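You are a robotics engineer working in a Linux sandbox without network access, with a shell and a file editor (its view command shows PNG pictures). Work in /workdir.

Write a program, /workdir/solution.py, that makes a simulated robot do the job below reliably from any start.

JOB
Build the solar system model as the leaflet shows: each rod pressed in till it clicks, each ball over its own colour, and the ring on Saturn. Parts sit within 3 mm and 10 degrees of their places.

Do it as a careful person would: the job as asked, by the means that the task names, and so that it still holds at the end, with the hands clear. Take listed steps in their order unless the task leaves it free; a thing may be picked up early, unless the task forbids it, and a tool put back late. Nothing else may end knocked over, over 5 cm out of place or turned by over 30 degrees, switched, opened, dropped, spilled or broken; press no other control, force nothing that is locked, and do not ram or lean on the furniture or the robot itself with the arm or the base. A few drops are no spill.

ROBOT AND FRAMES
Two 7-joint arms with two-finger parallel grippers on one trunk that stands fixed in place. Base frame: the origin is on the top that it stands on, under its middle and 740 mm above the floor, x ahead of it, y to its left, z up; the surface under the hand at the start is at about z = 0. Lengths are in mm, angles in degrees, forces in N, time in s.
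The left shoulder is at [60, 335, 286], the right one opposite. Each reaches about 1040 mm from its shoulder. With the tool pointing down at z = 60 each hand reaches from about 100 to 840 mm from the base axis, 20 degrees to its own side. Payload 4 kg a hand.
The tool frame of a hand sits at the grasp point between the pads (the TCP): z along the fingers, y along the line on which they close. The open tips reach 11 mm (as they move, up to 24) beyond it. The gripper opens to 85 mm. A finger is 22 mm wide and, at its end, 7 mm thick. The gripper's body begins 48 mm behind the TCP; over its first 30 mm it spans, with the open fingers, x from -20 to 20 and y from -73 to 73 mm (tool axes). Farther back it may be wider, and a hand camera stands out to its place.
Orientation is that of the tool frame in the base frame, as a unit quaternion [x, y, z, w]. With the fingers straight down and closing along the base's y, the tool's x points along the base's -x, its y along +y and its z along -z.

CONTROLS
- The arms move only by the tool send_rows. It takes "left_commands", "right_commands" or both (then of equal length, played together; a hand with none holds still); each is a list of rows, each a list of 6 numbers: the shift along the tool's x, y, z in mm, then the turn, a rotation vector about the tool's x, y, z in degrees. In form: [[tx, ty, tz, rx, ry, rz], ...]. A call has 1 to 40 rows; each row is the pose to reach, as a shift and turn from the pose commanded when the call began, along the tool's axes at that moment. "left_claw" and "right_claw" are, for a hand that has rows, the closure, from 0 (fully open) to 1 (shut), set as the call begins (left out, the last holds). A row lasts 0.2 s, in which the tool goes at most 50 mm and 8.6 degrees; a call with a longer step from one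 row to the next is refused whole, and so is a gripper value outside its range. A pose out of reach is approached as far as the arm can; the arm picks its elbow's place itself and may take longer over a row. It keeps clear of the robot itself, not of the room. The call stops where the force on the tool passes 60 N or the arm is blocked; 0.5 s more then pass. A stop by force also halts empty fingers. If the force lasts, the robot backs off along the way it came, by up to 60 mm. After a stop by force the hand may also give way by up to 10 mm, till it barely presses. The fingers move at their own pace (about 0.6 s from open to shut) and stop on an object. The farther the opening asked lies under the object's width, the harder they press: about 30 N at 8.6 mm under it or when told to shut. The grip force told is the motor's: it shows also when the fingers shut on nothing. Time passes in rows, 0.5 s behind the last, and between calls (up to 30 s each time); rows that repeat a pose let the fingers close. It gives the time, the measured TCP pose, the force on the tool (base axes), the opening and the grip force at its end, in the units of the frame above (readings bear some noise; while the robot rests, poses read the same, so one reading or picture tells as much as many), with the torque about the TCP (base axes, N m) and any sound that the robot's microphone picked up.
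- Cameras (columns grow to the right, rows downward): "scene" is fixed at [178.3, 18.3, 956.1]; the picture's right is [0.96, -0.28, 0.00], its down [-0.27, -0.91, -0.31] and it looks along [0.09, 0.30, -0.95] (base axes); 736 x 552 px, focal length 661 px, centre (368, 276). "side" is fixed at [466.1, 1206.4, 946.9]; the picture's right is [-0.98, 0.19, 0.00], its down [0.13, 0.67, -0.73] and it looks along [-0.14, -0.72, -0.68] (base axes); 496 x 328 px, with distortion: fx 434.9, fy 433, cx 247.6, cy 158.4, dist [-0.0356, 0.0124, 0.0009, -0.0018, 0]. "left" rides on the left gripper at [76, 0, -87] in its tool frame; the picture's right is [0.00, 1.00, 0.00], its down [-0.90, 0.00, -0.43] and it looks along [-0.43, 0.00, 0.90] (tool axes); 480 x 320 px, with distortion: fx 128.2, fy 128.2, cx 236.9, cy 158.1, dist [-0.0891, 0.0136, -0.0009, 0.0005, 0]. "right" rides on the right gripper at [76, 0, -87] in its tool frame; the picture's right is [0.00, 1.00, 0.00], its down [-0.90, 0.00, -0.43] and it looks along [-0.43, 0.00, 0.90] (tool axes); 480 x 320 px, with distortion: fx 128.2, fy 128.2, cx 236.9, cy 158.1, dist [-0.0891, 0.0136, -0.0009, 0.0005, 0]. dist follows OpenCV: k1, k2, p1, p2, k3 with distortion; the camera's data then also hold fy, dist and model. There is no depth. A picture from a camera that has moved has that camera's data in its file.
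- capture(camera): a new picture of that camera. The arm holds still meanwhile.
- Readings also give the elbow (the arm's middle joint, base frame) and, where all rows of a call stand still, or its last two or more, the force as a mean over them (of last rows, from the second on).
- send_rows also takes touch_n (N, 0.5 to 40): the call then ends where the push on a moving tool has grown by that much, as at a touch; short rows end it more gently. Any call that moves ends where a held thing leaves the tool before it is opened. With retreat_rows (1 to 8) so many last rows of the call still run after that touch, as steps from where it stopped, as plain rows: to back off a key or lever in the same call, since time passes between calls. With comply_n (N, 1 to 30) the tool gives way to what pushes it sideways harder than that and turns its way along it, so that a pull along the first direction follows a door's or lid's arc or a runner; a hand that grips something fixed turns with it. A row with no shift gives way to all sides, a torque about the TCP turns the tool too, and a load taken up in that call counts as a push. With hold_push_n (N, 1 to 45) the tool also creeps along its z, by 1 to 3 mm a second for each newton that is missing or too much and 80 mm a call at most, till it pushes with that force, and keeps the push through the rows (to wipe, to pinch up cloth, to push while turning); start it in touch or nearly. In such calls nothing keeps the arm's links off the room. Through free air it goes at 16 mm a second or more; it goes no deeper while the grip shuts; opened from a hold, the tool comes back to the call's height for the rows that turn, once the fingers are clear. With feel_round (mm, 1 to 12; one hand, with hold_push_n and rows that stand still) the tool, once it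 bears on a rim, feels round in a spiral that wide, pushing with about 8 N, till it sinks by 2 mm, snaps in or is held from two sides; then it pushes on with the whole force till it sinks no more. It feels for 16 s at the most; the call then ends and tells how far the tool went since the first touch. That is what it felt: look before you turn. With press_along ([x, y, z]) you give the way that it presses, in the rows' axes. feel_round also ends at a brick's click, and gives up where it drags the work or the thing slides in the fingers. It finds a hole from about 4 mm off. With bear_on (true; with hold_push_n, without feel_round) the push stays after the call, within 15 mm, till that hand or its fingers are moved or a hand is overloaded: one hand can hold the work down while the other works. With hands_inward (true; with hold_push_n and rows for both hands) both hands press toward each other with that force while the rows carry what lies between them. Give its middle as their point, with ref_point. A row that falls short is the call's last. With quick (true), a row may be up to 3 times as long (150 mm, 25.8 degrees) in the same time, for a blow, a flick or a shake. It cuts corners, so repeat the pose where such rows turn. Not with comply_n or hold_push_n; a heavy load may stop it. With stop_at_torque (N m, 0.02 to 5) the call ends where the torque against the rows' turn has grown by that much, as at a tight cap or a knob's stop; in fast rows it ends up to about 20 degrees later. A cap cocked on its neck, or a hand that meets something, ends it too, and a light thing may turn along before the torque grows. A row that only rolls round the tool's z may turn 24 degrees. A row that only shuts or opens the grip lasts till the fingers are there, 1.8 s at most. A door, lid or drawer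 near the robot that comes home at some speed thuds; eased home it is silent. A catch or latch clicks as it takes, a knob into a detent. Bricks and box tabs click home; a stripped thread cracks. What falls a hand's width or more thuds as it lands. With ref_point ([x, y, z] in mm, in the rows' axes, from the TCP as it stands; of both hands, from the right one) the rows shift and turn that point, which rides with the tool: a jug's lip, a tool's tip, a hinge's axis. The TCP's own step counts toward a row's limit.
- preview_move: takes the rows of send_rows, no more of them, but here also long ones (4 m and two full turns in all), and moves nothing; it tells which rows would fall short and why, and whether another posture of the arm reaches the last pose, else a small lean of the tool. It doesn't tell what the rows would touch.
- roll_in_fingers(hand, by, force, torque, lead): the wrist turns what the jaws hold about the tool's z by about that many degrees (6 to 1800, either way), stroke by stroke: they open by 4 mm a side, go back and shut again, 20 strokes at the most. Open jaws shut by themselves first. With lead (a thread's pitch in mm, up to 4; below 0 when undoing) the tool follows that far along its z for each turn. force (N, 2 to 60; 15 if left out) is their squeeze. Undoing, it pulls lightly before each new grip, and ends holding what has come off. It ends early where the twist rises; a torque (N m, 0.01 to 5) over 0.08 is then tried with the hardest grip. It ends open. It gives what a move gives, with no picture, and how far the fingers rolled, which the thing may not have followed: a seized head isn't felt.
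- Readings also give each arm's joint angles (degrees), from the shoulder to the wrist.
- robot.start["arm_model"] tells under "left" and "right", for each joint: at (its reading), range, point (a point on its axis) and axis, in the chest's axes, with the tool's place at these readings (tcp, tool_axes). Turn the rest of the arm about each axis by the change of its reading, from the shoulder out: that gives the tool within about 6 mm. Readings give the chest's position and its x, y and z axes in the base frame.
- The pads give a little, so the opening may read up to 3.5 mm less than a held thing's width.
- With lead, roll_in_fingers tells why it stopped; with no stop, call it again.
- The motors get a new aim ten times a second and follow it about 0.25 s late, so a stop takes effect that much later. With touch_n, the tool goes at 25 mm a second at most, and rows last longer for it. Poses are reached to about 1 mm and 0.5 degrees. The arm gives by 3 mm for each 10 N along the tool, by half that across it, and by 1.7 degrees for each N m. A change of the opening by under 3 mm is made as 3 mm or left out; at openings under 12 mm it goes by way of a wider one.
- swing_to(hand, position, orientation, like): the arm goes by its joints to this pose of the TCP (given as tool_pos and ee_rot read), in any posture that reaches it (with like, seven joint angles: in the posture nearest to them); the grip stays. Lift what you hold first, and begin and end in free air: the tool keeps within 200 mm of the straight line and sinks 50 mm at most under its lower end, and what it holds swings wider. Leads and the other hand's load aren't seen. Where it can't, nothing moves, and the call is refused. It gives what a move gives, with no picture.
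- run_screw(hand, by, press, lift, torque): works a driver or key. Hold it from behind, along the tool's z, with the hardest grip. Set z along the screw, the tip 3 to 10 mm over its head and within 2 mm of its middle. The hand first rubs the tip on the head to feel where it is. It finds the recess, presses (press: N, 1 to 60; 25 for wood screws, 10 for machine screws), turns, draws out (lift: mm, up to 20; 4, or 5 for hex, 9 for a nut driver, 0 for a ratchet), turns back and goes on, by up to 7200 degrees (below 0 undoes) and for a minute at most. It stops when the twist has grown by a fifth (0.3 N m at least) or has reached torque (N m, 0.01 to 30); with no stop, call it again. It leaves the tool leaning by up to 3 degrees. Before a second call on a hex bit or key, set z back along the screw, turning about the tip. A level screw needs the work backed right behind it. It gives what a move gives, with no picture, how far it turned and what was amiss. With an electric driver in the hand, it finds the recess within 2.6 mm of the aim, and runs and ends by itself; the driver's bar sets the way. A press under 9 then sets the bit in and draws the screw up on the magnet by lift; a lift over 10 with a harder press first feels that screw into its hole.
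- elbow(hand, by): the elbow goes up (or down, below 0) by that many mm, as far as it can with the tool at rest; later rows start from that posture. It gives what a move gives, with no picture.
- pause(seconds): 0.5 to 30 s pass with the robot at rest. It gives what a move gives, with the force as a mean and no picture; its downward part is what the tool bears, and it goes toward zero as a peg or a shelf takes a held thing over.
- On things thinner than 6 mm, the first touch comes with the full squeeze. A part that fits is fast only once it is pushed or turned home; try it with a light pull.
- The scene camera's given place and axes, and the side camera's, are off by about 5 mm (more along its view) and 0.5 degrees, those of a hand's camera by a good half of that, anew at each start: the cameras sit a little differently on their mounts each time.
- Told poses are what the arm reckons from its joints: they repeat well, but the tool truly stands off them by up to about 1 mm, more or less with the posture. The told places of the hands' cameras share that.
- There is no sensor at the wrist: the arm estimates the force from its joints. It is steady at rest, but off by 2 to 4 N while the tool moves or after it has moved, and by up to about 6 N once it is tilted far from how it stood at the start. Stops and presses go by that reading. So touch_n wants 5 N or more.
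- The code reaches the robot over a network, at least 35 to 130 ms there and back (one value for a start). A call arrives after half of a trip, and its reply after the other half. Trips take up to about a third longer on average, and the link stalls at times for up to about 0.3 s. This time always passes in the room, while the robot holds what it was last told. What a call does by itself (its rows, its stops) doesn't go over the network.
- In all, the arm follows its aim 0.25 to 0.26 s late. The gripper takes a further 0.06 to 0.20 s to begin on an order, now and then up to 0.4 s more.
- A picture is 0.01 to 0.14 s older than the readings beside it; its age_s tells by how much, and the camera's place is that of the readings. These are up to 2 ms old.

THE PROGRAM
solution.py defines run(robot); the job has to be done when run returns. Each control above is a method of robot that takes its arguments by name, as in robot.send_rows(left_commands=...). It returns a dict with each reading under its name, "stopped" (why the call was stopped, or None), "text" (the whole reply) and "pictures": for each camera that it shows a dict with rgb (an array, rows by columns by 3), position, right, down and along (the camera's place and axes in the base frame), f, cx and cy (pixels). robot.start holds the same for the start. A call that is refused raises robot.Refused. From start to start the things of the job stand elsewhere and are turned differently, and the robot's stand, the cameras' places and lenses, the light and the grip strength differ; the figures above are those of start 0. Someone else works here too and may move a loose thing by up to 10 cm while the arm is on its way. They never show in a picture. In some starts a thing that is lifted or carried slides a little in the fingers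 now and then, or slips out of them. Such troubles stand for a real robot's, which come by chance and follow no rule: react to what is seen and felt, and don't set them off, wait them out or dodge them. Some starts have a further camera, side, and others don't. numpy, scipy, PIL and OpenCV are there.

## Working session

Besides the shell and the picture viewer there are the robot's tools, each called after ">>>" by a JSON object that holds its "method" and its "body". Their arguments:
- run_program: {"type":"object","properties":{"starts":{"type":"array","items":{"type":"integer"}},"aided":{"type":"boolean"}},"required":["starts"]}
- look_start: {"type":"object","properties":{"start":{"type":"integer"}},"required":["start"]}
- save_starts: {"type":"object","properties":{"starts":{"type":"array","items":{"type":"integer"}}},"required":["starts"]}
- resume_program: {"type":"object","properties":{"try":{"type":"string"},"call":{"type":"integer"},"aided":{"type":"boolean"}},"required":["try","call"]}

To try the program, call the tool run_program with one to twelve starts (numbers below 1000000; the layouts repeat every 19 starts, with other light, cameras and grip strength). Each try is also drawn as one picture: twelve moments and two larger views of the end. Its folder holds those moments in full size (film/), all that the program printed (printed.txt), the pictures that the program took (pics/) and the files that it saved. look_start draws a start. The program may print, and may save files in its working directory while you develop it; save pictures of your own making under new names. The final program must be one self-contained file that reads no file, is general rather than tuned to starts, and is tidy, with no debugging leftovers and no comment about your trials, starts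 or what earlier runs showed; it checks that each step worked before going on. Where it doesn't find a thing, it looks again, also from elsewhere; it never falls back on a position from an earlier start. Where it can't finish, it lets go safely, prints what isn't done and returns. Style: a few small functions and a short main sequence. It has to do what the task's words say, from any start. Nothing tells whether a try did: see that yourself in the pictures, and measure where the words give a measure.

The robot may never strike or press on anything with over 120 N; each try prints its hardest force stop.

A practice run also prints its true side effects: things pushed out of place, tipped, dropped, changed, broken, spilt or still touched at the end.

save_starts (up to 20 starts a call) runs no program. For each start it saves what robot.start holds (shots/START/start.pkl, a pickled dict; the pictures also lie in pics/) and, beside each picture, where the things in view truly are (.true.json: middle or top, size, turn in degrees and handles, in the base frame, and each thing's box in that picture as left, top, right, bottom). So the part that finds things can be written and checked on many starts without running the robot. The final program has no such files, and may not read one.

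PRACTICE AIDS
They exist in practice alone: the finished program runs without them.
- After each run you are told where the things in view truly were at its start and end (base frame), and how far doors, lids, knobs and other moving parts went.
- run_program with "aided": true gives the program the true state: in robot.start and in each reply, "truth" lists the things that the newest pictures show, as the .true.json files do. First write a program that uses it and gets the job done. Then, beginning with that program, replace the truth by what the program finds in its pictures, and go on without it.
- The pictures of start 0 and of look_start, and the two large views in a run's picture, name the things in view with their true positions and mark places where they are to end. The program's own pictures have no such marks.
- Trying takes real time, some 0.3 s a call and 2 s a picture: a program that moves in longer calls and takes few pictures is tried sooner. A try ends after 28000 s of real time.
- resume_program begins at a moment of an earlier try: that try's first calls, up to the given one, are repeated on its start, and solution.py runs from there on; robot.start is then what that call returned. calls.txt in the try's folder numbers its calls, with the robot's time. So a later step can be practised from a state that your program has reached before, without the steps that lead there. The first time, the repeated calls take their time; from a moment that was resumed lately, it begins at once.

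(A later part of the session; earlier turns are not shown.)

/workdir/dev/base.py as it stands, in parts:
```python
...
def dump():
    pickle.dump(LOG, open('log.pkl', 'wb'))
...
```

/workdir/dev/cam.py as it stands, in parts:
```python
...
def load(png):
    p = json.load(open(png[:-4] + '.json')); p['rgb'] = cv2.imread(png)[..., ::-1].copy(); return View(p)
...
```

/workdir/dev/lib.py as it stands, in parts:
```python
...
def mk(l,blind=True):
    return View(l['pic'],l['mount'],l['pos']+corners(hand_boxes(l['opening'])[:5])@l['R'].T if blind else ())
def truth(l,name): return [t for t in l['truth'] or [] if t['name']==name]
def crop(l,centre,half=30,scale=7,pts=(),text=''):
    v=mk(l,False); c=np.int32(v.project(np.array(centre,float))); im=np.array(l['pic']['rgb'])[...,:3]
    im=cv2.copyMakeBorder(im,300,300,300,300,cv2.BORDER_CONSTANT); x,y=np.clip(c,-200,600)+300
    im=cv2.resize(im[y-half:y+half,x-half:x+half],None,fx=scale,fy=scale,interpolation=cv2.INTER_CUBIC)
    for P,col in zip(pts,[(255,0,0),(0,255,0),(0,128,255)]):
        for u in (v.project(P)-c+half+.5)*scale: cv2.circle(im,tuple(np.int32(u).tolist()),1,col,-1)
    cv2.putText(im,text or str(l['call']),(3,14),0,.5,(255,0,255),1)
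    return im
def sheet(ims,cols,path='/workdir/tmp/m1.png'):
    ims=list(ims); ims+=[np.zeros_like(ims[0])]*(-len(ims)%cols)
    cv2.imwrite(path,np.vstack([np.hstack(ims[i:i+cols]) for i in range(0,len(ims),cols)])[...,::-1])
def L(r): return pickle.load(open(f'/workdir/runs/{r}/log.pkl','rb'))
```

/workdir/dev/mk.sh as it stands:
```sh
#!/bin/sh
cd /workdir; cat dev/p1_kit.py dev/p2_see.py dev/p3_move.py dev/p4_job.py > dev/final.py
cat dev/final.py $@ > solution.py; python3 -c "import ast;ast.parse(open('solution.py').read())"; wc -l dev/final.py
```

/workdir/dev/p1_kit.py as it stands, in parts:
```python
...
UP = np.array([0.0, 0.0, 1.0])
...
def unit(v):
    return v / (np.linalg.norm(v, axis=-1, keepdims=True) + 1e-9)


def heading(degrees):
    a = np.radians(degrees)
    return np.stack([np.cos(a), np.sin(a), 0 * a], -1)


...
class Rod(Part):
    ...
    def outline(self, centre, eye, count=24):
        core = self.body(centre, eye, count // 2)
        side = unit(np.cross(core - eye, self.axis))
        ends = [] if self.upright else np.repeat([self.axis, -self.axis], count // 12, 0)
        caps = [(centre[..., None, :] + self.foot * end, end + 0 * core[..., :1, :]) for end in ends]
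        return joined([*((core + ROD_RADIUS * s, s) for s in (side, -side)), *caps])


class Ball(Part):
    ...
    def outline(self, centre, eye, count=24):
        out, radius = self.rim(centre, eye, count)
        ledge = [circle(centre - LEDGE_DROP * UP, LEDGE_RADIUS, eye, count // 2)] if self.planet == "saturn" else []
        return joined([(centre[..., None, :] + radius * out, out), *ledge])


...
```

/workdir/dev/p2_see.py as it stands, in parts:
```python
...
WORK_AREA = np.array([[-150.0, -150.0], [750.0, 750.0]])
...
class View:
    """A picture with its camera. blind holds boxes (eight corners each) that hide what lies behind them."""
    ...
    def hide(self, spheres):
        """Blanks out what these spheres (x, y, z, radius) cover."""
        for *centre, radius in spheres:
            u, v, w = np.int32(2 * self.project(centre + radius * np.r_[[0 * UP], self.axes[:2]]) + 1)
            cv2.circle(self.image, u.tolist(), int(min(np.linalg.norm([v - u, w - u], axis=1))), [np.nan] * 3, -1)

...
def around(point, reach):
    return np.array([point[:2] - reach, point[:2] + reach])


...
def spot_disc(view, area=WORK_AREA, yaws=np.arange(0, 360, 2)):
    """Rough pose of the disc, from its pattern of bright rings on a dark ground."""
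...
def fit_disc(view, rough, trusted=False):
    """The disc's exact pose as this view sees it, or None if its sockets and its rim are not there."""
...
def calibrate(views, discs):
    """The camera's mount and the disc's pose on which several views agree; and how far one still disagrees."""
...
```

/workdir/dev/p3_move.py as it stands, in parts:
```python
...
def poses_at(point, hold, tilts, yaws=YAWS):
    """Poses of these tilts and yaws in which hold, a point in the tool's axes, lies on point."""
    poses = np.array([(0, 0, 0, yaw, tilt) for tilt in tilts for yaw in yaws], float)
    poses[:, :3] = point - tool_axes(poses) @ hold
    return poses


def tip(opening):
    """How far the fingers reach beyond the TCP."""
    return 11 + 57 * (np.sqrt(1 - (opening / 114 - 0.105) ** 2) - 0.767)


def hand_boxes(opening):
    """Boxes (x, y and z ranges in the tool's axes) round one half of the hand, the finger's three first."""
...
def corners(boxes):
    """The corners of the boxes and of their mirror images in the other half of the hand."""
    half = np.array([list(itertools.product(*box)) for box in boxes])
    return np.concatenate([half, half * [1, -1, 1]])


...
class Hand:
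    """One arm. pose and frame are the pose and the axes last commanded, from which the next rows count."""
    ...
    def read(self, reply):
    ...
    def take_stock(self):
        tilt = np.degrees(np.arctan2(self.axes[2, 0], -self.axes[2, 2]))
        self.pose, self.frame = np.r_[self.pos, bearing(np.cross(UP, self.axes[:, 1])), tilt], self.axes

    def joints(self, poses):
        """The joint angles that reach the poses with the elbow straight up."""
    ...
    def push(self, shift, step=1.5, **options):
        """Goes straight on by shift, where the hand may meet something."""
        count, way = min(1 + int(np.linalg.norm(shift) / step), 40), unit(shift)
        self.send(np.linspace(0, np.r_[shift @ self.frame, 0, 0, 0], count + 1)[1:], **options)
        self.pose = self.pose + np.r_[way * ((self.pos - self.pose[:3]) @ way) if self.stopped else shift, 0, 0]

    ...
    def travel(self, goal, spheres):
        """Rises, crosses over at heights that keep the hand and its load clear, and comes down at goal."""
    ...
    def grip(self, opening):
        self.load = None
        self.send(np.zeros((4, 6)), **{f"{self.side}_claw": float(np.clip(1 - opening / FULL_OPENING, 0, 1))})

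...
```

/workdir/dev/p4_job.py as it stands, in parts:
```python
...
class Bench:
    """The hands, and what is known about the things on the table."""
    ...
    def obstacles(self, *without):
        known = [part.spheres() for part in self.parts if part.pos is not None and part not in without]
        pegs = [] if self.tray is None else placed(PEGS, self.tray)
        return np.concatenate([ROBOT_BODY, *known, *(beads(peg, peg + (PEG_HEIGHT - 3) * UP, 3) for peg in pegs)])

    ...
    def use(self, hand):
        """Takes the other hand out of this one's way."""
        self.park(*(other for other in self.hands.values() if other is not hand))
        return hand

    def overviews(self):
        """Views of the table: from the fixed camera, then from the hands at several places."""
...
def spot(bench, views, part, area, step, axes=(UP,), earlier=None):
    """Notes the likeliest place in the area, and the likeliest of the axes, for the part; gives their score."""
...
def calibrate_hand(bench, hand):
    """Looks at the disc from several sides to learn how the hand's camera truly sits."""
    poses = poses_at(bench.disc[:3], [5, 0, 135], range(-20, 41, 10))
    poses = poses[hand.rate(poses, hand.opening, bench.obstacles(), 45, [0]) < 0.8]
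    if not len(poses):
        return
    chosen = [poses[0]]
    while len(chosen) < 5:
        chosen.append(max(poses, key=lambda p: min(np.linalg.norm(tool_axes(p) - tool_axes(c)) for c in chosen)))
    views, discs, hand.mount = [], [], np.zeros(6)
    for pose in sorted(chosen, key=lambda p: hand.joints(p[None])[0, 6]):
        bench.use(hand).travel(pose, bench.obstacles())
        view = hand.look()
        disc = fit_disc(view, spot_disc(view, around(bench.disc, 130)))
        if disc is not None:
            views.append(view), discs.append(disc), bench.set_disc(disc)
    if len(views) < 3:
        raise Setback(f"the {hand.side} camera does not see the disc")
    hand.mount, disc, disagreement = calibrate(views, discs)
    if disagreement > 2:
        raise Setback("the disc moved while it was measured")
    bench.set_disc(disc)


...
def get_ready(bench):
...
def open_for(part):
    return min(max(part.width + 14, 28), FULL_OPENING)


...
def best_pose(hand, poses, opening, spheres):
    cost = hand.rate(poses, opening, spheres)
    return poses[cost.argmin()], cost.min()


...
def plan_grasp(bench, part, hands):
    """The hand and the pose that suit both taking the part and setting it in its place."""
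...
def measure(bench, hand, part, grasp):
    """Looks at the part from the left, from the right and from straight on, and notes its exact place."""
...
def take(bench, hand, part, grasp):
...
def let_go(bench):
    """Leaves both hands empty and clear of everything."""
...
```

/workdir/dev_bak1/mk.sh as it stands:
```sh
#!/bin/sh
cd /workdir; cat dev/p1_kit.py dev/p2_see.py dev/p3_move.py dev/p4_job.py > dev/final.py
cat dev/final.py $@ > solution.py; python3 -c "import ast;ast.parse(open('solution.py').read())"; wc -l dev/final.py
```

```bash
cd /workdir && wc -l dev/p*.py && python3 -m cProfile -s tottime dev/t_scene.py 0 2>&1 | head -30
```

```text
  176 dev/p1_kit.py
  214 dev/p2_see.py
  196 dev/p3_move.py
  433 dev/p4_job.py
 1019 total
0 [11.9  2.5] rack [ 0.6 -1.9] tray [-0.4 -0.5] 135.0 313.5 [0.4, 0.64, 0.65, 0.95, 0.93, 0.94, 0.86, 0.83, 0.84, 0.6, 0.77, 0.88, 0.95] 10.2 2.9
         1589991 function calls (1573125 primitive calls) in 13.847 seconds

   Ordered by: internal time

   ncalls  tottime  percall  cumtime  percall filename:lineno(function)
    33750    3.402    0.000    3.402    0.000 {method 'reduce' of 'numpy.ufunc' objects}
      327    2.326    0.007    3.542    0.011 <string>:213(project)
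     5940    1.939    0.000    1.939    0.000 {warpAffine}
    12690    0.615    0.000    0.615    0.000 _methods.py:98(_clip)
    13082    0.489    0.000    3.031    0.000 _linalg.py:2623(norm)
       28    0.407    0.015    7.671    0.274 <string>:281(likeness)
       93    0.351    0.004    0.351    0.004 {remap}
       36    0.347    0.010    0.464    0.013 <string>:142(rim)
     7131    0.328    0.000    0.333    0.000 shape_base.py:380(stack)
     1152    0.294    0.000    2.254    0.002 <string>:448(clearance)
       28    0.224    0.008    0.823    0.029 <string>:233(contrast)
      435    0.193    0.000    0.194    0.000 <string>:80(<genexpr>)
     3221    0.179    0.000    0.319    0.000 numeric.py:1556(cross)
     1152    0.142    0.000    0.411    0.000 <string>:500(joints)
    91/88    0.140    0.002    0.151    0.002 {built-in method _imp.create_dynamic}
     1812    0.140    0.000    2.203    0.001 {built-in method builtins.sum}
       93    0.116    0.001    0.511    0.005 <string>:222(colours)
      390    0.116    0.000    0.601    0.002 <string>:42(unit)
     9370    0.101    0.000    0.144    0.000 _index_tricks_impl.py:344(__getitem__)
       18    0.100    0.006    0.101    0.006 <string>:118(body)
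       18    0.092    0.005    0.426    0.024 <string>:153(outline)
       36    0.089    0.002    3.024    0.084 <string>:229(traced)
     1000    0.073    0.000    0.073    0.000 {method 'read' of '_io.BufferedReader' objects}
       18    0.067    0.004    0.320    0.018 <string>:149(body)
```

```bash
cd /workdir && cat > dev/log.py <<'E'


# ======================= development logging (not part of the final program)
import pickle, time, traceback, functools
np.set_printoptions(precision=1, suppress=True, linewidth=200)
DEV = dict(t=0, truth=None, n=0, views=[], bench=None, part=None, calls=0, score=0, stage=None)
_out = open('trace.txt', 'w')
def say(*a): print(f"[{DEV['calls']} {DEV['t']:.0f}]", *a, flush=True, file=_out)
_print = print
def print(*a, **k):
    _print(*a, **k)
    if 'file' not in k: say('PRINT', *a)
def true_of(part, near=None):
    T = DEV['truth'] or []
    key = 'planet ring' if part.name == 'ring' else {'white': 'short rod', 'grey': 'medium rod', 'black': 'long rod'}[part.name.split()[0]] if isinstance(part, Rod) else part.name
    c = [t for t in T if t['name'] == key]
    near = part.pos if near is None else near
    if not c or near is None: return None
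    t = min(c, key=lambda t: np.linalg.norm(np.array(t['centre']) - near))
    return (np.array(t['centre']) - near, t['tilt']) if np.linalg.norm(np.array(t['centre']) - near) < 40 or not isinstance(part, Rod) else None
def record(cam, h=None):
    b = DEV['bench']
    DEV['views'].append(dict(call=DEV['calls'], hand=cam, pos=h and h.pos, R=h and h.axes, opening=h and h.opening, mount=(h.mount if h else b.scene_mount).copy(), pic=DEV['pic'], truth=DEV['truth'],
        part=DEV['part'] and DEV['part'].name, stage=DEV.get('stage'), disc=b.disc, rack=b.rack, tray=b.tray, stand=b.stand, hold=h and h.load and (h.load.middle, h.load.tilt), parts={p.name: (p.pos, p.axis, p.done) for p in b.parts}))
class Spy:
    def __init__(s, robot): s.r = robot; s.start = robot.start; s.Refused = robot.Refused
    def __getattr__(s, name):
        def call(**kw):
            r = getattr(s.r, name)(**kw); DEV['calls'] += 1
            DEV['t'] = r.get('t', DEV['t'])
            if name == 'capture':
                DEV['truth'] = r.get('truth'); DEV['pic'] = r['pictures'][kw['camera']]
                if kw['camera'] == 'scene': record('scene')
            extra = [l for l in r['text'].split('\n') if l and not l.startswith(('left_', 'right_', 'chest', 't:', 'left joints', 'right joints', 'truth', 'stops so far')) and 'force on the tool changed' not in l]
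            if extra and name != 'capture': say('   !', ' | '.join(e[:160] for e in extra))
            return r
        return call
def wrap(owner, name, after, before=None):
    f = owner[name] if isinstance(owner, dict) else getattr(owner, name)
    def g(*a, **k):
        if before: before(*a, **k)
        r = f(*a, **k); after(r, *a, **k); return r
    owner.__setitem__(name, g) if isinstance(owner, dict) else setattr(owner, name, g)
G = globals()
nop = lambda *a, **k: None
wrap(Hand, 'look', lambda v, h: record(h.side, h))
wrap(Bench, '__init__', lambda r, b, *a: DEV.update(bench=b))
def stage(name): return lambda *a, **k: DEV.update(stage=name)
wrap(G, 'calibrate', lambda r, *a: say('calib', np.round(r[0], 2).tolist(), r[1], f'{r[2]:.2f}', len(a[0])))
wrap(G, 'spot', lambda r, b, v, p, *a, **k: (DEV.update(score=r), DEV['stage'] == 'search' and say(f'   search {r:.2f}', p.pos, p.axis.round(2).tolist(), true_of(p))))
wrap(G, 'fit_part', lambda r, v, p, *a: say(f'   fit {len(v)}v score {DEV["score"]:.2f} sup {r:.2f}', p.pos, '' if p.upright else p.axis.round(2).tolist(), 'moved', p.pos - DEV['rough'], 'true', true_of(p)), lambda v, p, *a: DEV.update(rough=p.pos.copy()))
wrap(G, 'fit_disc', lambda r, v, rough, *a, **k: DEV.get('stage') in ('carry', 'install') and say('   disc', None if r is None else (r[:4] - rough[:4]).round(1)))
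wrap(G, 'get_ready', lambda r, b: say('ready', b.scene_mount[:3], {p.name[:3]: true_of(p) and true_of(p)[0][:2].round().tolist() for p in b.parts[8:]}))
wrap(G, 'install', nop, lambda b, p: (DEV.update(part=p, stage='install'), say('==', p.name)))
for _n in ('measure', 'search', 'confirm', 'let_go', 'put_down'): wrap(G, _n, nop, stage(_n))
wrap(G, 'take', lambda r, b, h, *a: say('   took', h.side, h.pose, 'open', h.opening, 'hold', h.load.middle, f'{h.load.tilt:.1f}'), stage('take'))
wrap(G, 'carry', lambda r, *a: say('   seat', r), stage('carry'))
def _push(r, h, shift, *a, **k):
    if DEV.get('stage') == 'lower' and 'touch_n' in k and (h.stopped or k.get('step') != 4):
        d = h.pos - DEV['seat'][:3]; DEV['hops'].append(f"({d[0]:.1f},{d[1]:.1f}){d[2]:.1f}{'' if h.stopped else 'n'}")
    if DEV.get('stage') == 'press': DEV['hops'].append(f"{h.pos[2] - DEV['seat'][2]:.1f}/{h.force[2]:.0f}")
wrap(Hand, 'push', _push)
wrap(G, 'lower_in', nop, lambda h, p, s, *a: DEV.update(stage='lower', hops=[], seat=s))
_li = lower_in
def lower_in(*a):
    try: return _li(*a)
    finally: say('   hops', *DEV['hops']); DEV['stage'] = 'after'
_ph = press_home
def press_home(b, h, rod):
    DEV.update(stage='press', hops=[], seat=b.goal(rod) + (rod.foot + tip(0)) * UP)
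    try: return _ph(b, h, rod)
    finally: say('   press', h.pose[3:], *DEV['hops']); DEV['stage'] = 'after'
_run = run
def run(robot):
    t0 = time.time()
    try: _run(Spy(robot))
    except Exception: print(traceback.format_exc())
    finally:
        pickle.dump(DEV['views'], open('log.pkl', 'wb')); print('end', f'{time.time() - t0:.0f} s real, cpu {time.process_time():.0f}')
E
cat > dev/x_drop.py <<'E'

def _run(robot):
    bench = Bench(robot)
    get_ready(bench)
    rng = np.random.default_rng(1)
    for part, frac in [(bench.balls[k], f) for k, f in ((0, .7), (2, .9), (3, .5), (5, 1), (4, .3), (6, .6), (1, .8), (8, .9))] + [(bench.rods[k], f) for k, f in ((0, .5), (3, .7), (6, .9), (1, .3), (7, .4))] + [(bench.ring, .4)]:
        try:
            DEV['part'] = part
            hand, grasp = plan_grasp(bench, part, bench.hands.values())
            bench.use(hand).grip(open_for(part))
            measure(bench, hand, part, grasp)
            take(bench, hand, part, plan_grasp(bench, part, [hand])[1])
            start, goal = hand.pos + hand.axes @ hand.load.middle, bench.goal(part)
            at = start + frac * (goal - start); at[2] = goal[2] + part.entry + 40
            way = unit((goal - start) * [1, 1, 0])
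            pose = best_pose(hand, poses_at(at - 40 * way, hand.load.middle, [hand.load.tilt]), 60, bench.obstacles())[0]
            hand.travel(pose, bench.obstacles())
            hand.load = None
            hand.push(80 * way, step=21, **{f'{hand.side}_claw': 0.0})
            robot.pause(seconds=2.5)
            robot.capture(camera='scene')
            say('DROP', part.name, at, 'true', true_of(part, at), [(t['name'], t['centre'], t['tilt']) for t in DEV['truth'] if t['tilt']])
        except Setback as e: print(part.name, e); let_go(bench)
    for view in bench.overviews(): pass
    say(DEV['truth'])
E
sh dev/mk.sh dev/log.py dev/x_drop.py
```

```text
1019 dev/final.py
```

>>> {"method": "run_program", "body": {"starts": [6], "aided": true}}

```text
start 6: the program ran to its end; ended at 589 s after 313 calls; force stops 0; side effects: none; picture: runs/017_start6/film.png
truly, at the start (base frame, mm): orbit disc middle [313.0, 364.0, 12.0], turned -140.0 degrees; sun ball middle [217.0, 139.0, 39.0], turned -135.0 degrees; mercury ball middle [116.0, 170.0, 23.0], turned -120.0 degrees; venus ball middle [11.0, 175.0, 25.0], turned -135.0 degrees; earth ball middle [166.0, 88.0, 26.0], turned -135.0 degrees; mars ball middle [89.0, 233.0, 24.0], turned -120.0 degrees; jupiter ball middle [115.0, 37.0, 35.0], turned -135.0 degrees; saturn ball middle [55.0, 98.0, 30.0], turned -135.0 degrees; uranus ball middle [157.0, 199.0, 28.0], turned -135.0 degrees; neptune ball middle [46.0, 209.0, 28.0], turned -135.0 degrees; planet ring middle [560.0, 439.0, 17.0], turned 135.0 degrees; long rod middle [460.0, 467.0, 57.0], turned 135.0 degrees; medium rod middle [417.0, 509.0, 46.0], turned 135.0 degrees; medium rod middle [453.0, 544.0, 46.0], turned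 135.0 degrees; medium rod middle [488.0, 580.0, 46.0], turned 135.0 degrees; short rod middle [375.0, 552.0, 35.0], turned 135.0 degrees
truly, at the end (base frame, mm): orbit disc middle [313.0, 364.0, 12.0], turned -140.0 degrees; sun ball middle [293.0, 317.0, 51.0], turned 142.0 degrees; mercury ball middle [321.0, 402.0, 35.0], turned 48.0 degrees; venus ball middle [-6.0, 59.0, 13.0], turned 5.0 degrees; earth ball middle [161.0, 380.0, 14.0], turned 7.0 degrees; mars ball middle [81.0, 235.0, 24.0], turned -116.0 degrees; jupiter ball middle [115.0, 37.0, 35.0], turned -135.0 degrees; saturn ball middle [220.0, 283.0, 42.0], turned 112.0 degrees; uranus ball middle [220.0, 361.0, 41.0], turned -177.0 degrees; neptune ball middle [186.0, 280.0, 16.0], turned -76.0 degrees; planet ring middle [513.0, 441.0, 10.0], turned 149.0 degrees; long rod middle [379.0, 483.0, 28.0], turned 86.0 degrees; medium rod middle [404.0, 450.0, 64.0], turned 158.0 degrees; medium rod middle [453.0, 544.0, 46.0], turned 135.0 degrees; medium rod middle [488.0, 580.0, 46.0], turned 135.0 degrees; short rod middle [315.0, 452.0, 53.0], turned 92.0 degrees
mars ball the fingers met something on the way down
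end 678 s real, cpu 49
```

```bash
cd /workdir && cut -c1-420 runs/017_start6/trace.txt
```

```text
[14 58] calib [1.08, 2.23, -0.51, -0.03, -0.12, -0.2] [311.6 364.   24.  220.4] 1.52 5
[25 94] calib [-0.18, 1.15, 1.17, 0.21, 0.2, 0.06] [312.7 364.6  24.  220.6] 0.46 5
[28 103] ready [ 4.9  9.8 -1. ] {'bla': None, 'nep': [0.0, -2.0], 'ura': [0.0, -3.0], 'mar': [-0.0, -2.0], 'ear': [-0.0, -4.0], 'ven': [-0.0, -3.0], 'mer': [-0.0, -4.0], 'sat': [-5.0, -5.0], 'jup': [-2.0, -3.0], 'sun': [-2.0, -3.0], 'rin': [2.0, 2.0]}
[34 130]    fit 2v score 0.83 sup 0.99 [ 47.7 210.6  27.6]  moved [-1.7 -2.5  0.3] true (array([-1.7, -1.6,  0.4]), 0)
[39 138]    took left [ 45.3 208.7  69.  217.5 -30. ] open 32.0 hold [ 2.9  0.  11.5] -29.9
[42 145]    ! heard: thud
[44 148] DROP neptune ball [170.4 271.9 122.4] true (array([-53.4, -36.9, -93.4]), 74) [('neptune ball', [117.0, 235.0, 29.0], 74)]
[55 168]    fit 3v score 0.89 sup 0.98 [ 81.1 235.8  23.9]  moved [0.3 0.3 0.3] true (array([-0.1, -0.8,  0.1]), 0)
[57 173] PRINT mars ball the fingers met something on the way down
[70 198]    fit 3v score 0.83 sup 0.99 [165.6  88.8  26.3]  moved [0.5 1.9 0.5] true (array([ 0.4, -0.8, -0.3]), 0)
[77 208]    took right [168.6  90.   69.3 202.5  25. ] open 29.6 hold [-2.2 -0.  13.2] 25.0
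[81 221]    ! heard: thud
[83 224] DROP earth ball [274.8 230.1 142.7] true (array([-113.8,  149.9, -128.7]), 154) [('earth ball', [161.0, 380.0, 14.0], 154), ('neptune ball', [120.0, 231.0, 29.0], 74)]
[88 236]    fit 2v score 0.77 sup 0.98 [115.  170.5  22.2]  moved [-0.5 -0.5 -0.2] true (array([ 1. , -0.5,  0.8]), 0)
[93 245]    took right [120.2 174.5  69.6 217.5  30. ] open 23.6 hold [-2.8  0.  18.5] 30.0
[96 256]    ! heard: thud
[98 259] DROP mercury ball [294.1 419.6 139.4] true (array([  26.9,  -17.6, -104.4]), 139) [('mercury ball', [321.0, 402.0, 35.0], 139), ('earth ball', [161.0, 380.0, 14.0], 154), ('neptune ball', [120.0, 231.0, 29.0], 74)]
[105 277]    fit 2v score 0.59 sup 0.93 [ 11.6 176.3  25. ]  moved [-1.9 -0.9  0.4] true (array([-0.6, -1.3, -0. ]), 0)
[110 286]    took left [  7.8 173.4  69.3 217.5 -30. ] open 27.2 hold [ 2.7  0.  14.4] -29.8
[116 296] DROP venus ball [ 93.8 215.2 141.6] true (array([ -99.8, -156.2, -128.6]), 154) [('mercury ball', [321.0, 402.0, 35.0], 139), ('venus ball', [-6.0, 59.0, 13.0], 154), ('earth ball', [161.0, 380.0, 14.0], 154), ('neptune ball', [186.0, 280.0, 16.0], 154)]
[122 314]    fit 2v score 0.39 sup 0.57 [53.3 96.1 28.9]  moved [-0.8 -0.  -0.1] true (array([1.7, 1.9, 1.1]), 0)
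[128 324]    took right [ 54.7  97.1  67.8 217.5  30. ] open 43.2 hold [-2.9 -0.   8.6] 29.9
[132 336]    ! heard: thud
[134 339] DROP saturn ball [237.4 307.3 168. ] true (array([ -17.4,  -24.3, -126. ]), 0) [('mercury ball', [321.0, 402.0, 35.0], 139), ('venus ball', [-6.0, 59.0, 13.0], 154), ('earth ball', [161.0, 380.0, 14.0], 154), ('neptune ball', [186.0, 280.0, 16.0], 154)]
[144 352]    fit 3v score 0.91 sup 0.99 [156.8 200.   28.5]  moved [-0.6 -0.9  0.6] true (array([ 0.2, -0. , -0.5]), 0)
[151 363]    took right [159.1 199.1  68.9 157.5  30. ] open 33.2 hold [-2.6 -0.  10.3] 30.0
[157 374] DROP uranus ball [210.4 375.  122.9] true (array([  9.6, -14. , -81.9]), 43) [('mercury ball', [321.0, 402.0, 35.0], 139), ('venus ball', [-6.0, 59.0, 13.0], 154), ('earth ball', [161.0, 380.0, 14.0], 154), ('uranus ball', [220.0, 361.0, 41.0], 43), ('neptune ball', [186.0, 280.0, 16.0], 154)]
[166 385]    fit 3v score 0.91 sup 0.96 [216.6 139.9  38.3]  moved [ 0.6 -0.9 -0. ] true (array([ 0.4, -0.9,  0.7]), 0)
[172 394]    took right [217.4 139.7  75.4 165.   35. ] open 53.2 hold [-3.8 -0.   6.6] 35.1
[175 402]    ! heard: thud
[177 405] DROP sun ball [303.1 342.2 177.3] true (array([ -10.1,  -25.2, -126.3]), 0) [('mercury ball', [321.0, 402.0, 35.0], 139), ('venus ball', [-6.0, 59.0, 13.0], 154), ('earth ball', [161.0, 380.0, 14.0], 154), ('uranus ball', [220.0, 361.0, 41.0], 43), ('neptune ball', [186.0, 280.0, 16.0], 154)]
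[185 417]    fit 3v score 0.47 sup 0.84 [373.9 550.4  35. ]  moved [ 0.  -0.3 -0. ] true (array([1.1, 1.6, 0. ]), 0)
[191 426]    took left [375.  554.2  92.3  75.  -20. ] open 8.0 hold [ 6.   0.  26.9] -20.1
[196 434] DROP white rod of neptune [298.4 424.   93. ] true None [('mercury ball', [321.0, 402.0, 35.0], 139), ('venus ball', [-6.0, 59.0, 13.0], 154), ('earth ball', [161.0, 380.0, 14.0], 154), ('uranus ball', [220.0, 361.0, 41.0], 43), ('neptune ball', [186.0, 280.0, 16.0], 154)]
[207 446]    fit 3v score 0.80 sup 0.98 [415.5 508.1  46. ]  moved [ 0.2 -0.5 -0. ] true (array([1.5, 0.9, 0. ]), 0)
[213 456]    took left [415.5 508.1 100.6   0.    0. ] open 8.0 hold [-0.1  0.  24.5] -0.1
[218 464] DROP grey rod of earth [393.6 412.7 104. ] true None [('mercury ball', [321.0, 402.0, 35.0], 139), ('venus ball', [-6.0, 59.0, 13.0], 154), ('earth ball', [161.0, 380.0, 14.0], 154), ('uranus ball', [220.0, 361.0, 41.0], 43), ('neptune ball', [186.0, 280.0, 16.0], 154)]
[229 475]    fit 3v score 0.85 sup 0.97 [458.1 465.9  57. ]  moved [ 0.  -0.7  0. ] true (array([ 1.9,  1.1, -0. ]), 0)
[236 485]    took left [458.1 465.9 115.6  15.    0. ] open 8.0 hold [ 0.2  0.  29.4] 0.1
[241 492] DROP black rod of saturn [369.6 450.1 115. ] true None [('mercury ball', [321.0, 402.0, 35.0], 139), ('venus ball', [-6.0, 59.0, 13.0], 154), ('earth ball', [161.0, 380.0, 14.0], 154), ('uranus ball', [220.0, 361.0, 41.0], 43), ('neptune ball', [186.0, 280.0, 16.0], 154), ('long rod', [379.0, 483.0, 28.0], 90), ('medium rod', [404.0, 450.0, 64.0], 1)]
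[249 502]    fit 3v score 0.62 sup 0.87 [409.2 586.   35. ]  moved [ 0.5  1.  -0. ] true None
[255 511]    took left [409.9 588.5  91.9  75.  -14. ] open 8.0 hold [ 4.2 -0.  27.2] -13.9
[259 518] DROP white rod of uranus [353.7 536.1  93. ] true None [('mercury ball', [321.0, 402.0, 35.0], 139), ('venus ball', [-6.0, 59.0, 13.0], 154), ('earth ball', [161.0, 380.0, 14.0], 154), ('uranus ball', [220.0, 361.0, 41.0], 43), ('neptune ball', [186.0, 280.0, 16.0], 154), ('long rod', [379.0, 483.0, 28.0], 90), ('medium rod', [404.0, 450.0, 64.0], 1)]
[270 529]    fit 3v score 0.87 sup 0.99 [493.3 501.2  57. ]  moved [0.5 0.2 0. ] true None
[277 540]    took left [493.3 501.2 115.6  22.5   0. ] open 8.0 hold [-0.3  0.  28.4] 0.0
[281 546] DROP black rod of jupiter [441.7 418.4 115. ] true None [('mercury ball', [321.0, 402.0, 35.0], 139), ('venus ball', [-6.0, 59.0, 13.0], 154), ('earth ball', [161.0, 380.0, 14.0], 154), ('uranus ball', [220.0, 361.0, 41.0], 43), ('neptune ball', [186.0, 280.0, 16.0], 154), ('long rod', [379.0, 483.0, 28.0], 90)]
[290 555]    fit 3v score 0.84 sup 0.99 [558.3 438.4  16.1]  moved [ 0.3  0.4 -0.4] true (array([1.7, 0.6, 0.9]), 0)
[297 566]    took left [558.3 438.4  52.1  15.    8. ] open 57.2 hold [-0.9 -0.   6.5] 8.0
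[302 574] DROP ring [479.3 442.4 166. ] true (array([  33.7,   -1.4, -156. ]), 15) [('mercury ball', [321.0, 402.0, 35.0], 139), ('venus ball', [-6.0, 59.0, 13.0], 154), ('earth ball', [161.0, 380.0, 14.0], 154), ('uranus ball', [220.0, 361.0, 41.0], 43), ('neptune ball', [186.0, 280.0, 16.0], 154), ('planet ring', [513.0, 441.0, 10.0], 15), ('long rod', [379.0, 483.0, 28.0], 90)]
[313 589] [{'name': 'orbit disc', 'centre': [313.0, 364.0, 12.0], 'size': [256.0, 256.0, 24.0], 'yaw': -140.0, 'tilt': 0, 'foot_top_z': [0.0, 24.0]}, {'name': 'sun ball', 'centre': [293.0, 317.0, 51.0], 'size': [54.0, 54.0, 53.0], 'yaw': 142.0, 'tilt': 0, 'foot_top_z': [24.0, 77.0]}, {'name': 'mercury ball', 'centre': [321.0, 402.0, 35.0], 'size': [24.0, 24.0, 22.0], 'yaw': 48.0, 'tilt': 139, 'foot_top_z': [16.0, 54.
[313 589] PRINT end 678 s real, cpu 49
```

View /workdir/runs/017_start6/film.png

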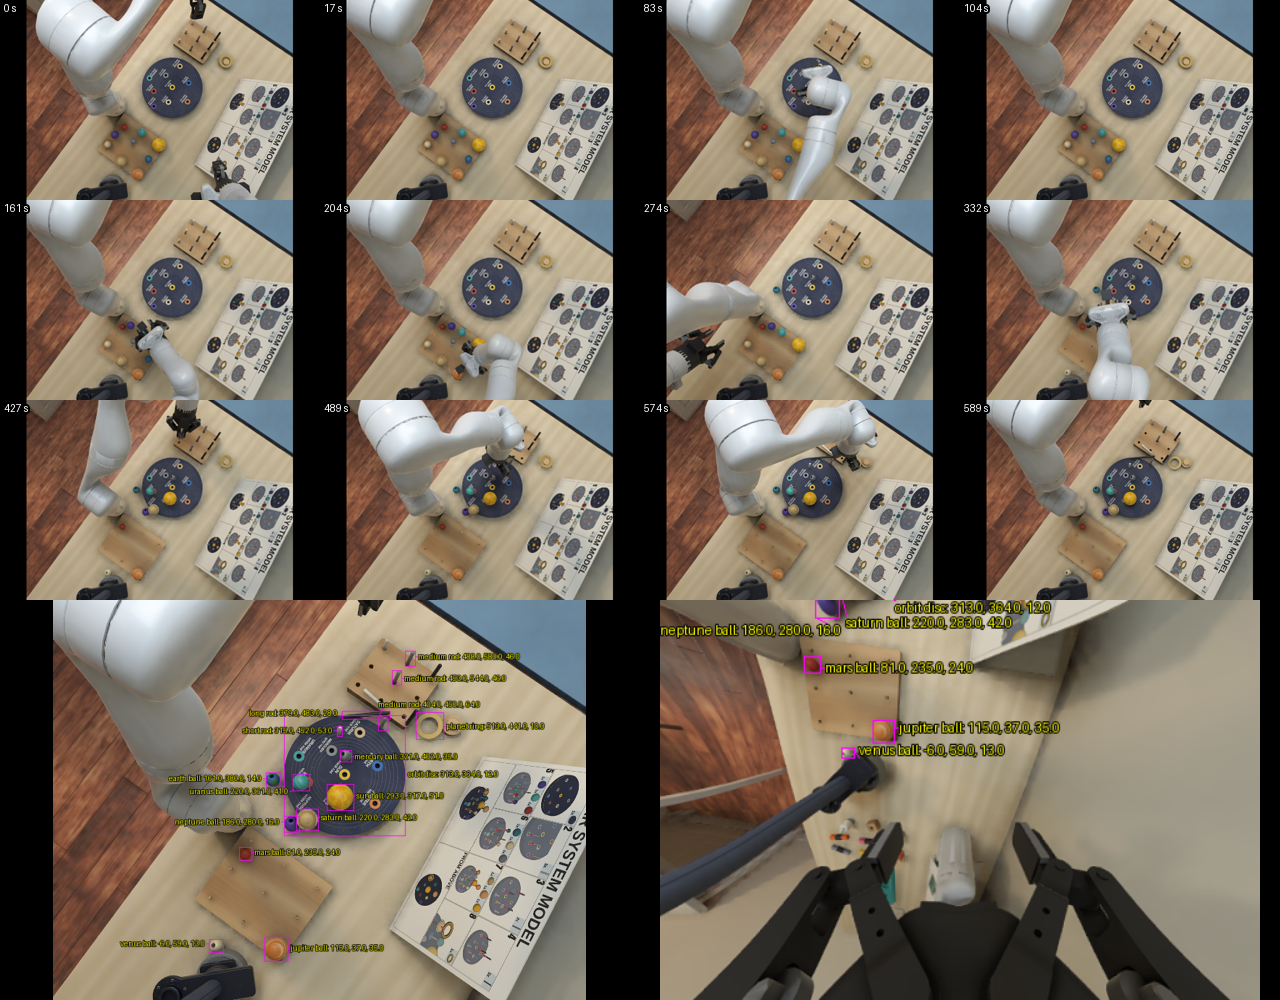

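```bash
cd /workdir && cat > tmp/a.py <<'E'
exec(open('dev/lib.py').read())
np.set_printoptions(precision=2)
class R: start=pickle.load(open('shots/0/start.pkl','rb'))
for r in ('017_start6','015_start4','015_start3'):
    lg=L(r)
    for side in ('left','right'):
        h=Hand(R,side)
        ls=[l for l in lg if l['part'] is None and l['hand']==side][:5]
        vs=[mk(l) for l in ls]; ds=[fit_disc(v,spot_disc(v,around(l['disc'],130))) for v,l in zip(vs,ls)]
        m,d,e=calibrate(vs,ds); print(r,side,m,d,e)
        for l in ls:
            l['mount']=m; p=fit_disc(mk(l),d); h.pos,h.axes=l['pos'],l['R']; h.take_stock()
            print('   ',l['call'],p-np.r_[d,0,0],h.pose.round(),h.joints(h.pose[None])[0].round(),l['pic'].get('age_s'))
E
python3 tmp/a.py; sed -n 1,16p runs/017_start6/calls.txt | cut -c1-220
```

```text
017_start6 left [ 1.08  2.23 -0.51 -0.03 -0.12 -0.2 ] [311.58 363.95  24.   220.44] 1.519494876181849
    6 [-0.25 -0.03 -0.32 -0.   -0.16 -0.11] [315. 375. 159. 157.   0.] [   9.    7.    0.  132.    0.   42. -148.] 0.049
    8 [ 0.26  1.56  0.43  0.02 -0.12 -0.03] [292. 307. 138.  75.  30.] [ -43.   17.   -0.  137.   37.   48. -148.] 0.024
    10 [ 0.77 -1.08  0.38 -0.06 -0.17 -0.07] [300. 416. 153. 105. -20.] [ 41.  13.   0. 131. -24.  48. -46.] 0.029
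    12 [-0.8  -0.02  0.64 -0.   -0.12 -0.  ] [352. 376. 152.  -0. -20.] [  6.  25.   0. 110.   2.  65.   5.] 0.035
    14 [ 0.2  -0.42  0.29 -0.03 -0.27 -0.25] [317. 426. 149. -97.  20.] [ 36.  19.   0. 122. -18.  54. 145.] 0.033
017_start6 right [-0.18  1.15  1.17  0.21  0.2   0.06] [312.67 364.65  24.   220.64] 0.4559667158278689
    17 [-0.01 -0.24 -0.19  0.08 -0.11 -0.23] [ 297.  352.  158. -142.  -10.] [  73.   62.    0.   33.   -6.   78. -143.] 0.051
    19 [ 0.08  0.14  0.56 -0.04  0.14  0.01] [376. 300. 124. 135.  40.] [  47.   64.    0.   46.   42.   73. -102.] 0.051
    21 [ 0.09 -0.08 -0.15 -0.   -0.12 -0.13] [311. 335. 156.  90.  10.] [ 68.  58.   0.  41.   4.  72. -23.] 0.029
    23 [-0.12 -0.07 -0.28  0.   -0.32 -0.24] [287. 350. 156.  30.  10.] [75. 61.  0. 33. -7. 78. 45.] 0.038
    25 [ 0.04  0.17  0.04 -0.06 -0.07  0.14] [312. 323. 153. -90. -20.] [ 65.  49.   0.  64.  11.  49. 150.] 0.034
015_start4 left [ 2.33  3.33  3.28  0.38 -0.12 -0.39] [341.13 324.04  24.   230.22] 0.8940626465521306
    6 [ 0.72 -0.14  1.07 -0.04 -0.15  0.2 ] [348. 252. 138.  98.  30.] [ -37.   28.   -0.  115.   24.   61. -151.] 0.024
    8 [-0.16  0.26 -0.48 -0.02  0.32 -0.15] [361. 359. 152.  60. -20.] [ 18.  22.   0. 115. -15.  59. -32.] 0.029
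    10 [ 0.26  0.34 -0.29 -0.05  0.28  0.02] [382. 323. 153.   0. -20.] [ -2.  28.  -0. 105.  -1.  67.  -1.] 0.026
    12 [-0.68  0.18 -0.74  0.04  0.32 -0.68] [330. 394. 138. -82.  30.] [ 40.  23.   0. 126. -32.  53. 147.] 0.025
    14 [ 0.1  -0.75  0.66 -0.01  0.05 -0.16] [ 322.  318.  158. -165.  -10.] [ -8.   2.  -0. 139.   8.  30. 151.] 0.027
015_start4 right [ 2.01 -0.36  2.16 -0.02 -0.4  -0.31] [341.97 323.91  24.   230.52] 0.156209000723187
    17 [-0.13  0.03  0.05 -0.04 -0.12  0.08] [ 305.  303.  152. -150.  -20.] [  75.   49.    0.   64.  -17.   54. -126.] 0.054
    19 [ 0.08 -0.05  0.25  0.01 -0.    0.09] [396. 252. 124. 127.  40.] [  43.   57.    0.   62.   45.   65. -106.] 0.042
    21 [-0.12 -0.    0.02  0.01 -0.03  0.13] [337. 296. 156.  82.  10.] [ 65.  53.   0.  52.   3.  65. -19.] 0.043
    23 [ 0.04 -0.08  0.03 -0.   -0.07  0.02] [317. 310. 155.  30.  10.] [71. 55.  0. 47. -7. 71. 43.] 0.048
    25 [ 0.08  0.09 -0.13 -0.02  0.12  0.03] [350. 308. 157. -60. -10.] [ 62.  60.   0.  37.   9.  78. 121.] 0.037
015_start3 left [ 0.47  2.   -0.13  0.02  0.13  0.09] [345.93 306.21  24.   238.24] 0.2232092874592703
    6 [-0.05  0.03  0.29  0.01 -0.13  0.18] [355. 244. 138.  97.  30.] [ -38.   29.   -0.  113.   23.   62. -151.] 0.045
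    8 [0.   0.1  0.08 0.01 0.06 0.04] [366. 352. 153.  60. -20.] [ 17.  23.   0. 115. -16.  59. -33.] 0.047
    10 [-0.06  0.   -0.1   0.    0.05  0.11] [386. 316. 152.  -0. -20.] [ -3.  29.  -0. 104.  -1.  68.  -2.] 0.048
    12 [ 0.06 -0.2   0.04 -0.01  0.17 -0.19] [336. 387. 138. -83.  30.] [ 39.  23.   0. 125. -32.  53. 146.] 0.033
    14 [ 0.12  0.12  0.13  0.01  0.06 -0.01] [ 327.  311.  158. -165.  -10.] [-10.   3.  -0. 138.   8.  30. 148.] 0.034
015_start3 right [ 0.36 -2.36  3.62  0.14 -0.04  0.14] [344.97 306.73  24.   238.34] 0.5052609689317766
    17 [ 0.13 -0.38 -0.01 -0.01 -0.12 -0.19] [ 307.  291.  152. -157.  -20.] [  76.   48.    0.   64.  -19.   56. -118.] 0.038
    19 [ 0.04  0.33  0.6  -0.    0.01  0.03] [382. 244. 138. 120.  30.] [ 48.  50.   0.  68.  34.  57. -90.] 0.017
    21 [ 0.04 -0.05 -0.16 -0.02 -0.11 -0.2 ] [339. 279. 156.  75.  10.] [ 65.  50.   0.  58.   2.  62. -11.] 0.03
    23 [ 0.03 -0.13 -0.13  0.01 -0.34 -0.3 ] [299. 287. 150.  22.  20.] [ 76.  48.   0.  66. -19.  56.  63.] 0.021
    25 [-0.13  0.27 -0.07  0.04 -0.07 -0.11] [354. 289. 157. -67. -10.] [ 61.  55.   0.  46.   8.  72. 127.] 0.045
1 8.0 s swing_to
2 15.3 s swing_to
3 15.4 s capture
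4 16.7 s capture
5 36.9 s swing_to
6 36.9 s capture
7 40.3 s swing_to
8 40.4 s capture
9 46.5 s swing_to
10 46.6 s capture
11 50.2 s swing_to
12 50.3 s capture
13 58.4 s swing_to
14 58.4 s capture
15 66.7 s swing_to
16 74.6 s swing_to
```

```bash
cd /workdir && sed -i 's/if disagreement > 2:/if disagreement > 4:/' dev/p4_job.py && cat >> dev/lib.py <<'E'
class R0: start=pickle.load(open('/workdir/shots/0/start.pkl','rb'))
def bench_at(l):
    b=Bench(R0); b.disc,b.rack,b.tray,b.stand=l['disc'],l['rack'],l['tray'],l['stand']
    for p in b.parts: p.pos,p.axis,p.done=l['parts'][p.name]
    return b,next((p for p in b.parts if p.name==l['part']),None)
def mk(l,blind=True):
    return View(l['pic'],l['mount'],l['pos']+corners(hand_boxes(l['opening'])[:5])@l['R'].T if blind and l['hand']!='scene' else ())
E
cat > tmp/a.py <<'E'
exec(open('dev/lib.py').read())
lg=[l for l in L('017_start6') if l['hand']=='scene']
ims=[]
for prev,l in zip(lg[3:],lg[4:-1]):
    b,p=bench_at(l); v=mk(l); t=time.time(); v.hide(b.obstacles(p))
    axes=[UP, *heading(np.arange(0, 180, 5))] if isinstance(p, Rod) else [UP]
    s=spot(b,[v],p,WORK_AREA,3,axes,mk(prev))
    print(l['call'],p.name,round(s,2),p.pos,p.axis.round(2).tolist(),[t['centre'] for t in truth(l,p.name)],f'{time.time()-t:.0f}s',flush=True)
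    ims.append(crop(l,p.pos,48,3,[p.outline(p.pos,v.eye)[0]],f'{p.name} {s:.2f}'))
sheet(ims,5)
E
python3 tmp/a.py
```

```text
44 neptune ball 0.18 [552.  243.   15.4] [0.0, 0.0, 1.0] [[117.0, 235.0, 29.0]] 0s
83 earth ball 0.58 [165.  381.   13.7] [0.0, 0.0, 1.0] [[161.0, 380.0, 14.0]] 0s
98 mercury ball 0.51 [381.  429.   34.4] [0.0, 0.0, 1.0] [[321.0, 402.0, 35.0]] 1s
116 venus ball 0.77 [285.  306.   36.6] [0.0, 0.0, 1.0] [[-6.0, 59.0, 13.0]] 1s
134 saturn ball 0.63 [213. 285.  41.] [0.0, 0.0, 1.0] [[220.0, 283.0, 42.0]] 1s
157 uranus ball 0.48 [225.  357.   39.9] [0.0, 0.0, 1.0] [[220.0, 361.0, 41.0]] 0s
177 sun ball 0.28 [264.  333.   50.3] [0.0, 0.0, 1.0] [[293.0, 317.0, 51.0]] 0s
196 white rod of neptune 0.91 [297. 369.  53.] [0.0, 0.0, 1.0] [] 24s
218 grey rod of earth 0.88 [345. 309.  64.] [0.0, 0.0, 1.0] [] 19s
241 black rod of saturn 0.63 [402. 447.  75.] [0.0, 0.0, 1.0] [] 10s
259 white rod of uranus 0.8 [342. 447.  53.] [0.0, 0.0, 1.0] [] 25s
281 black rod of jupiter 0.61 [477. 333.  51.] [0.0, 0.0, 1.0] [] 9s
302 ring 0.38 [516.  441.    2.5] [0.0, 0.0, 1.0] [] 1s
```

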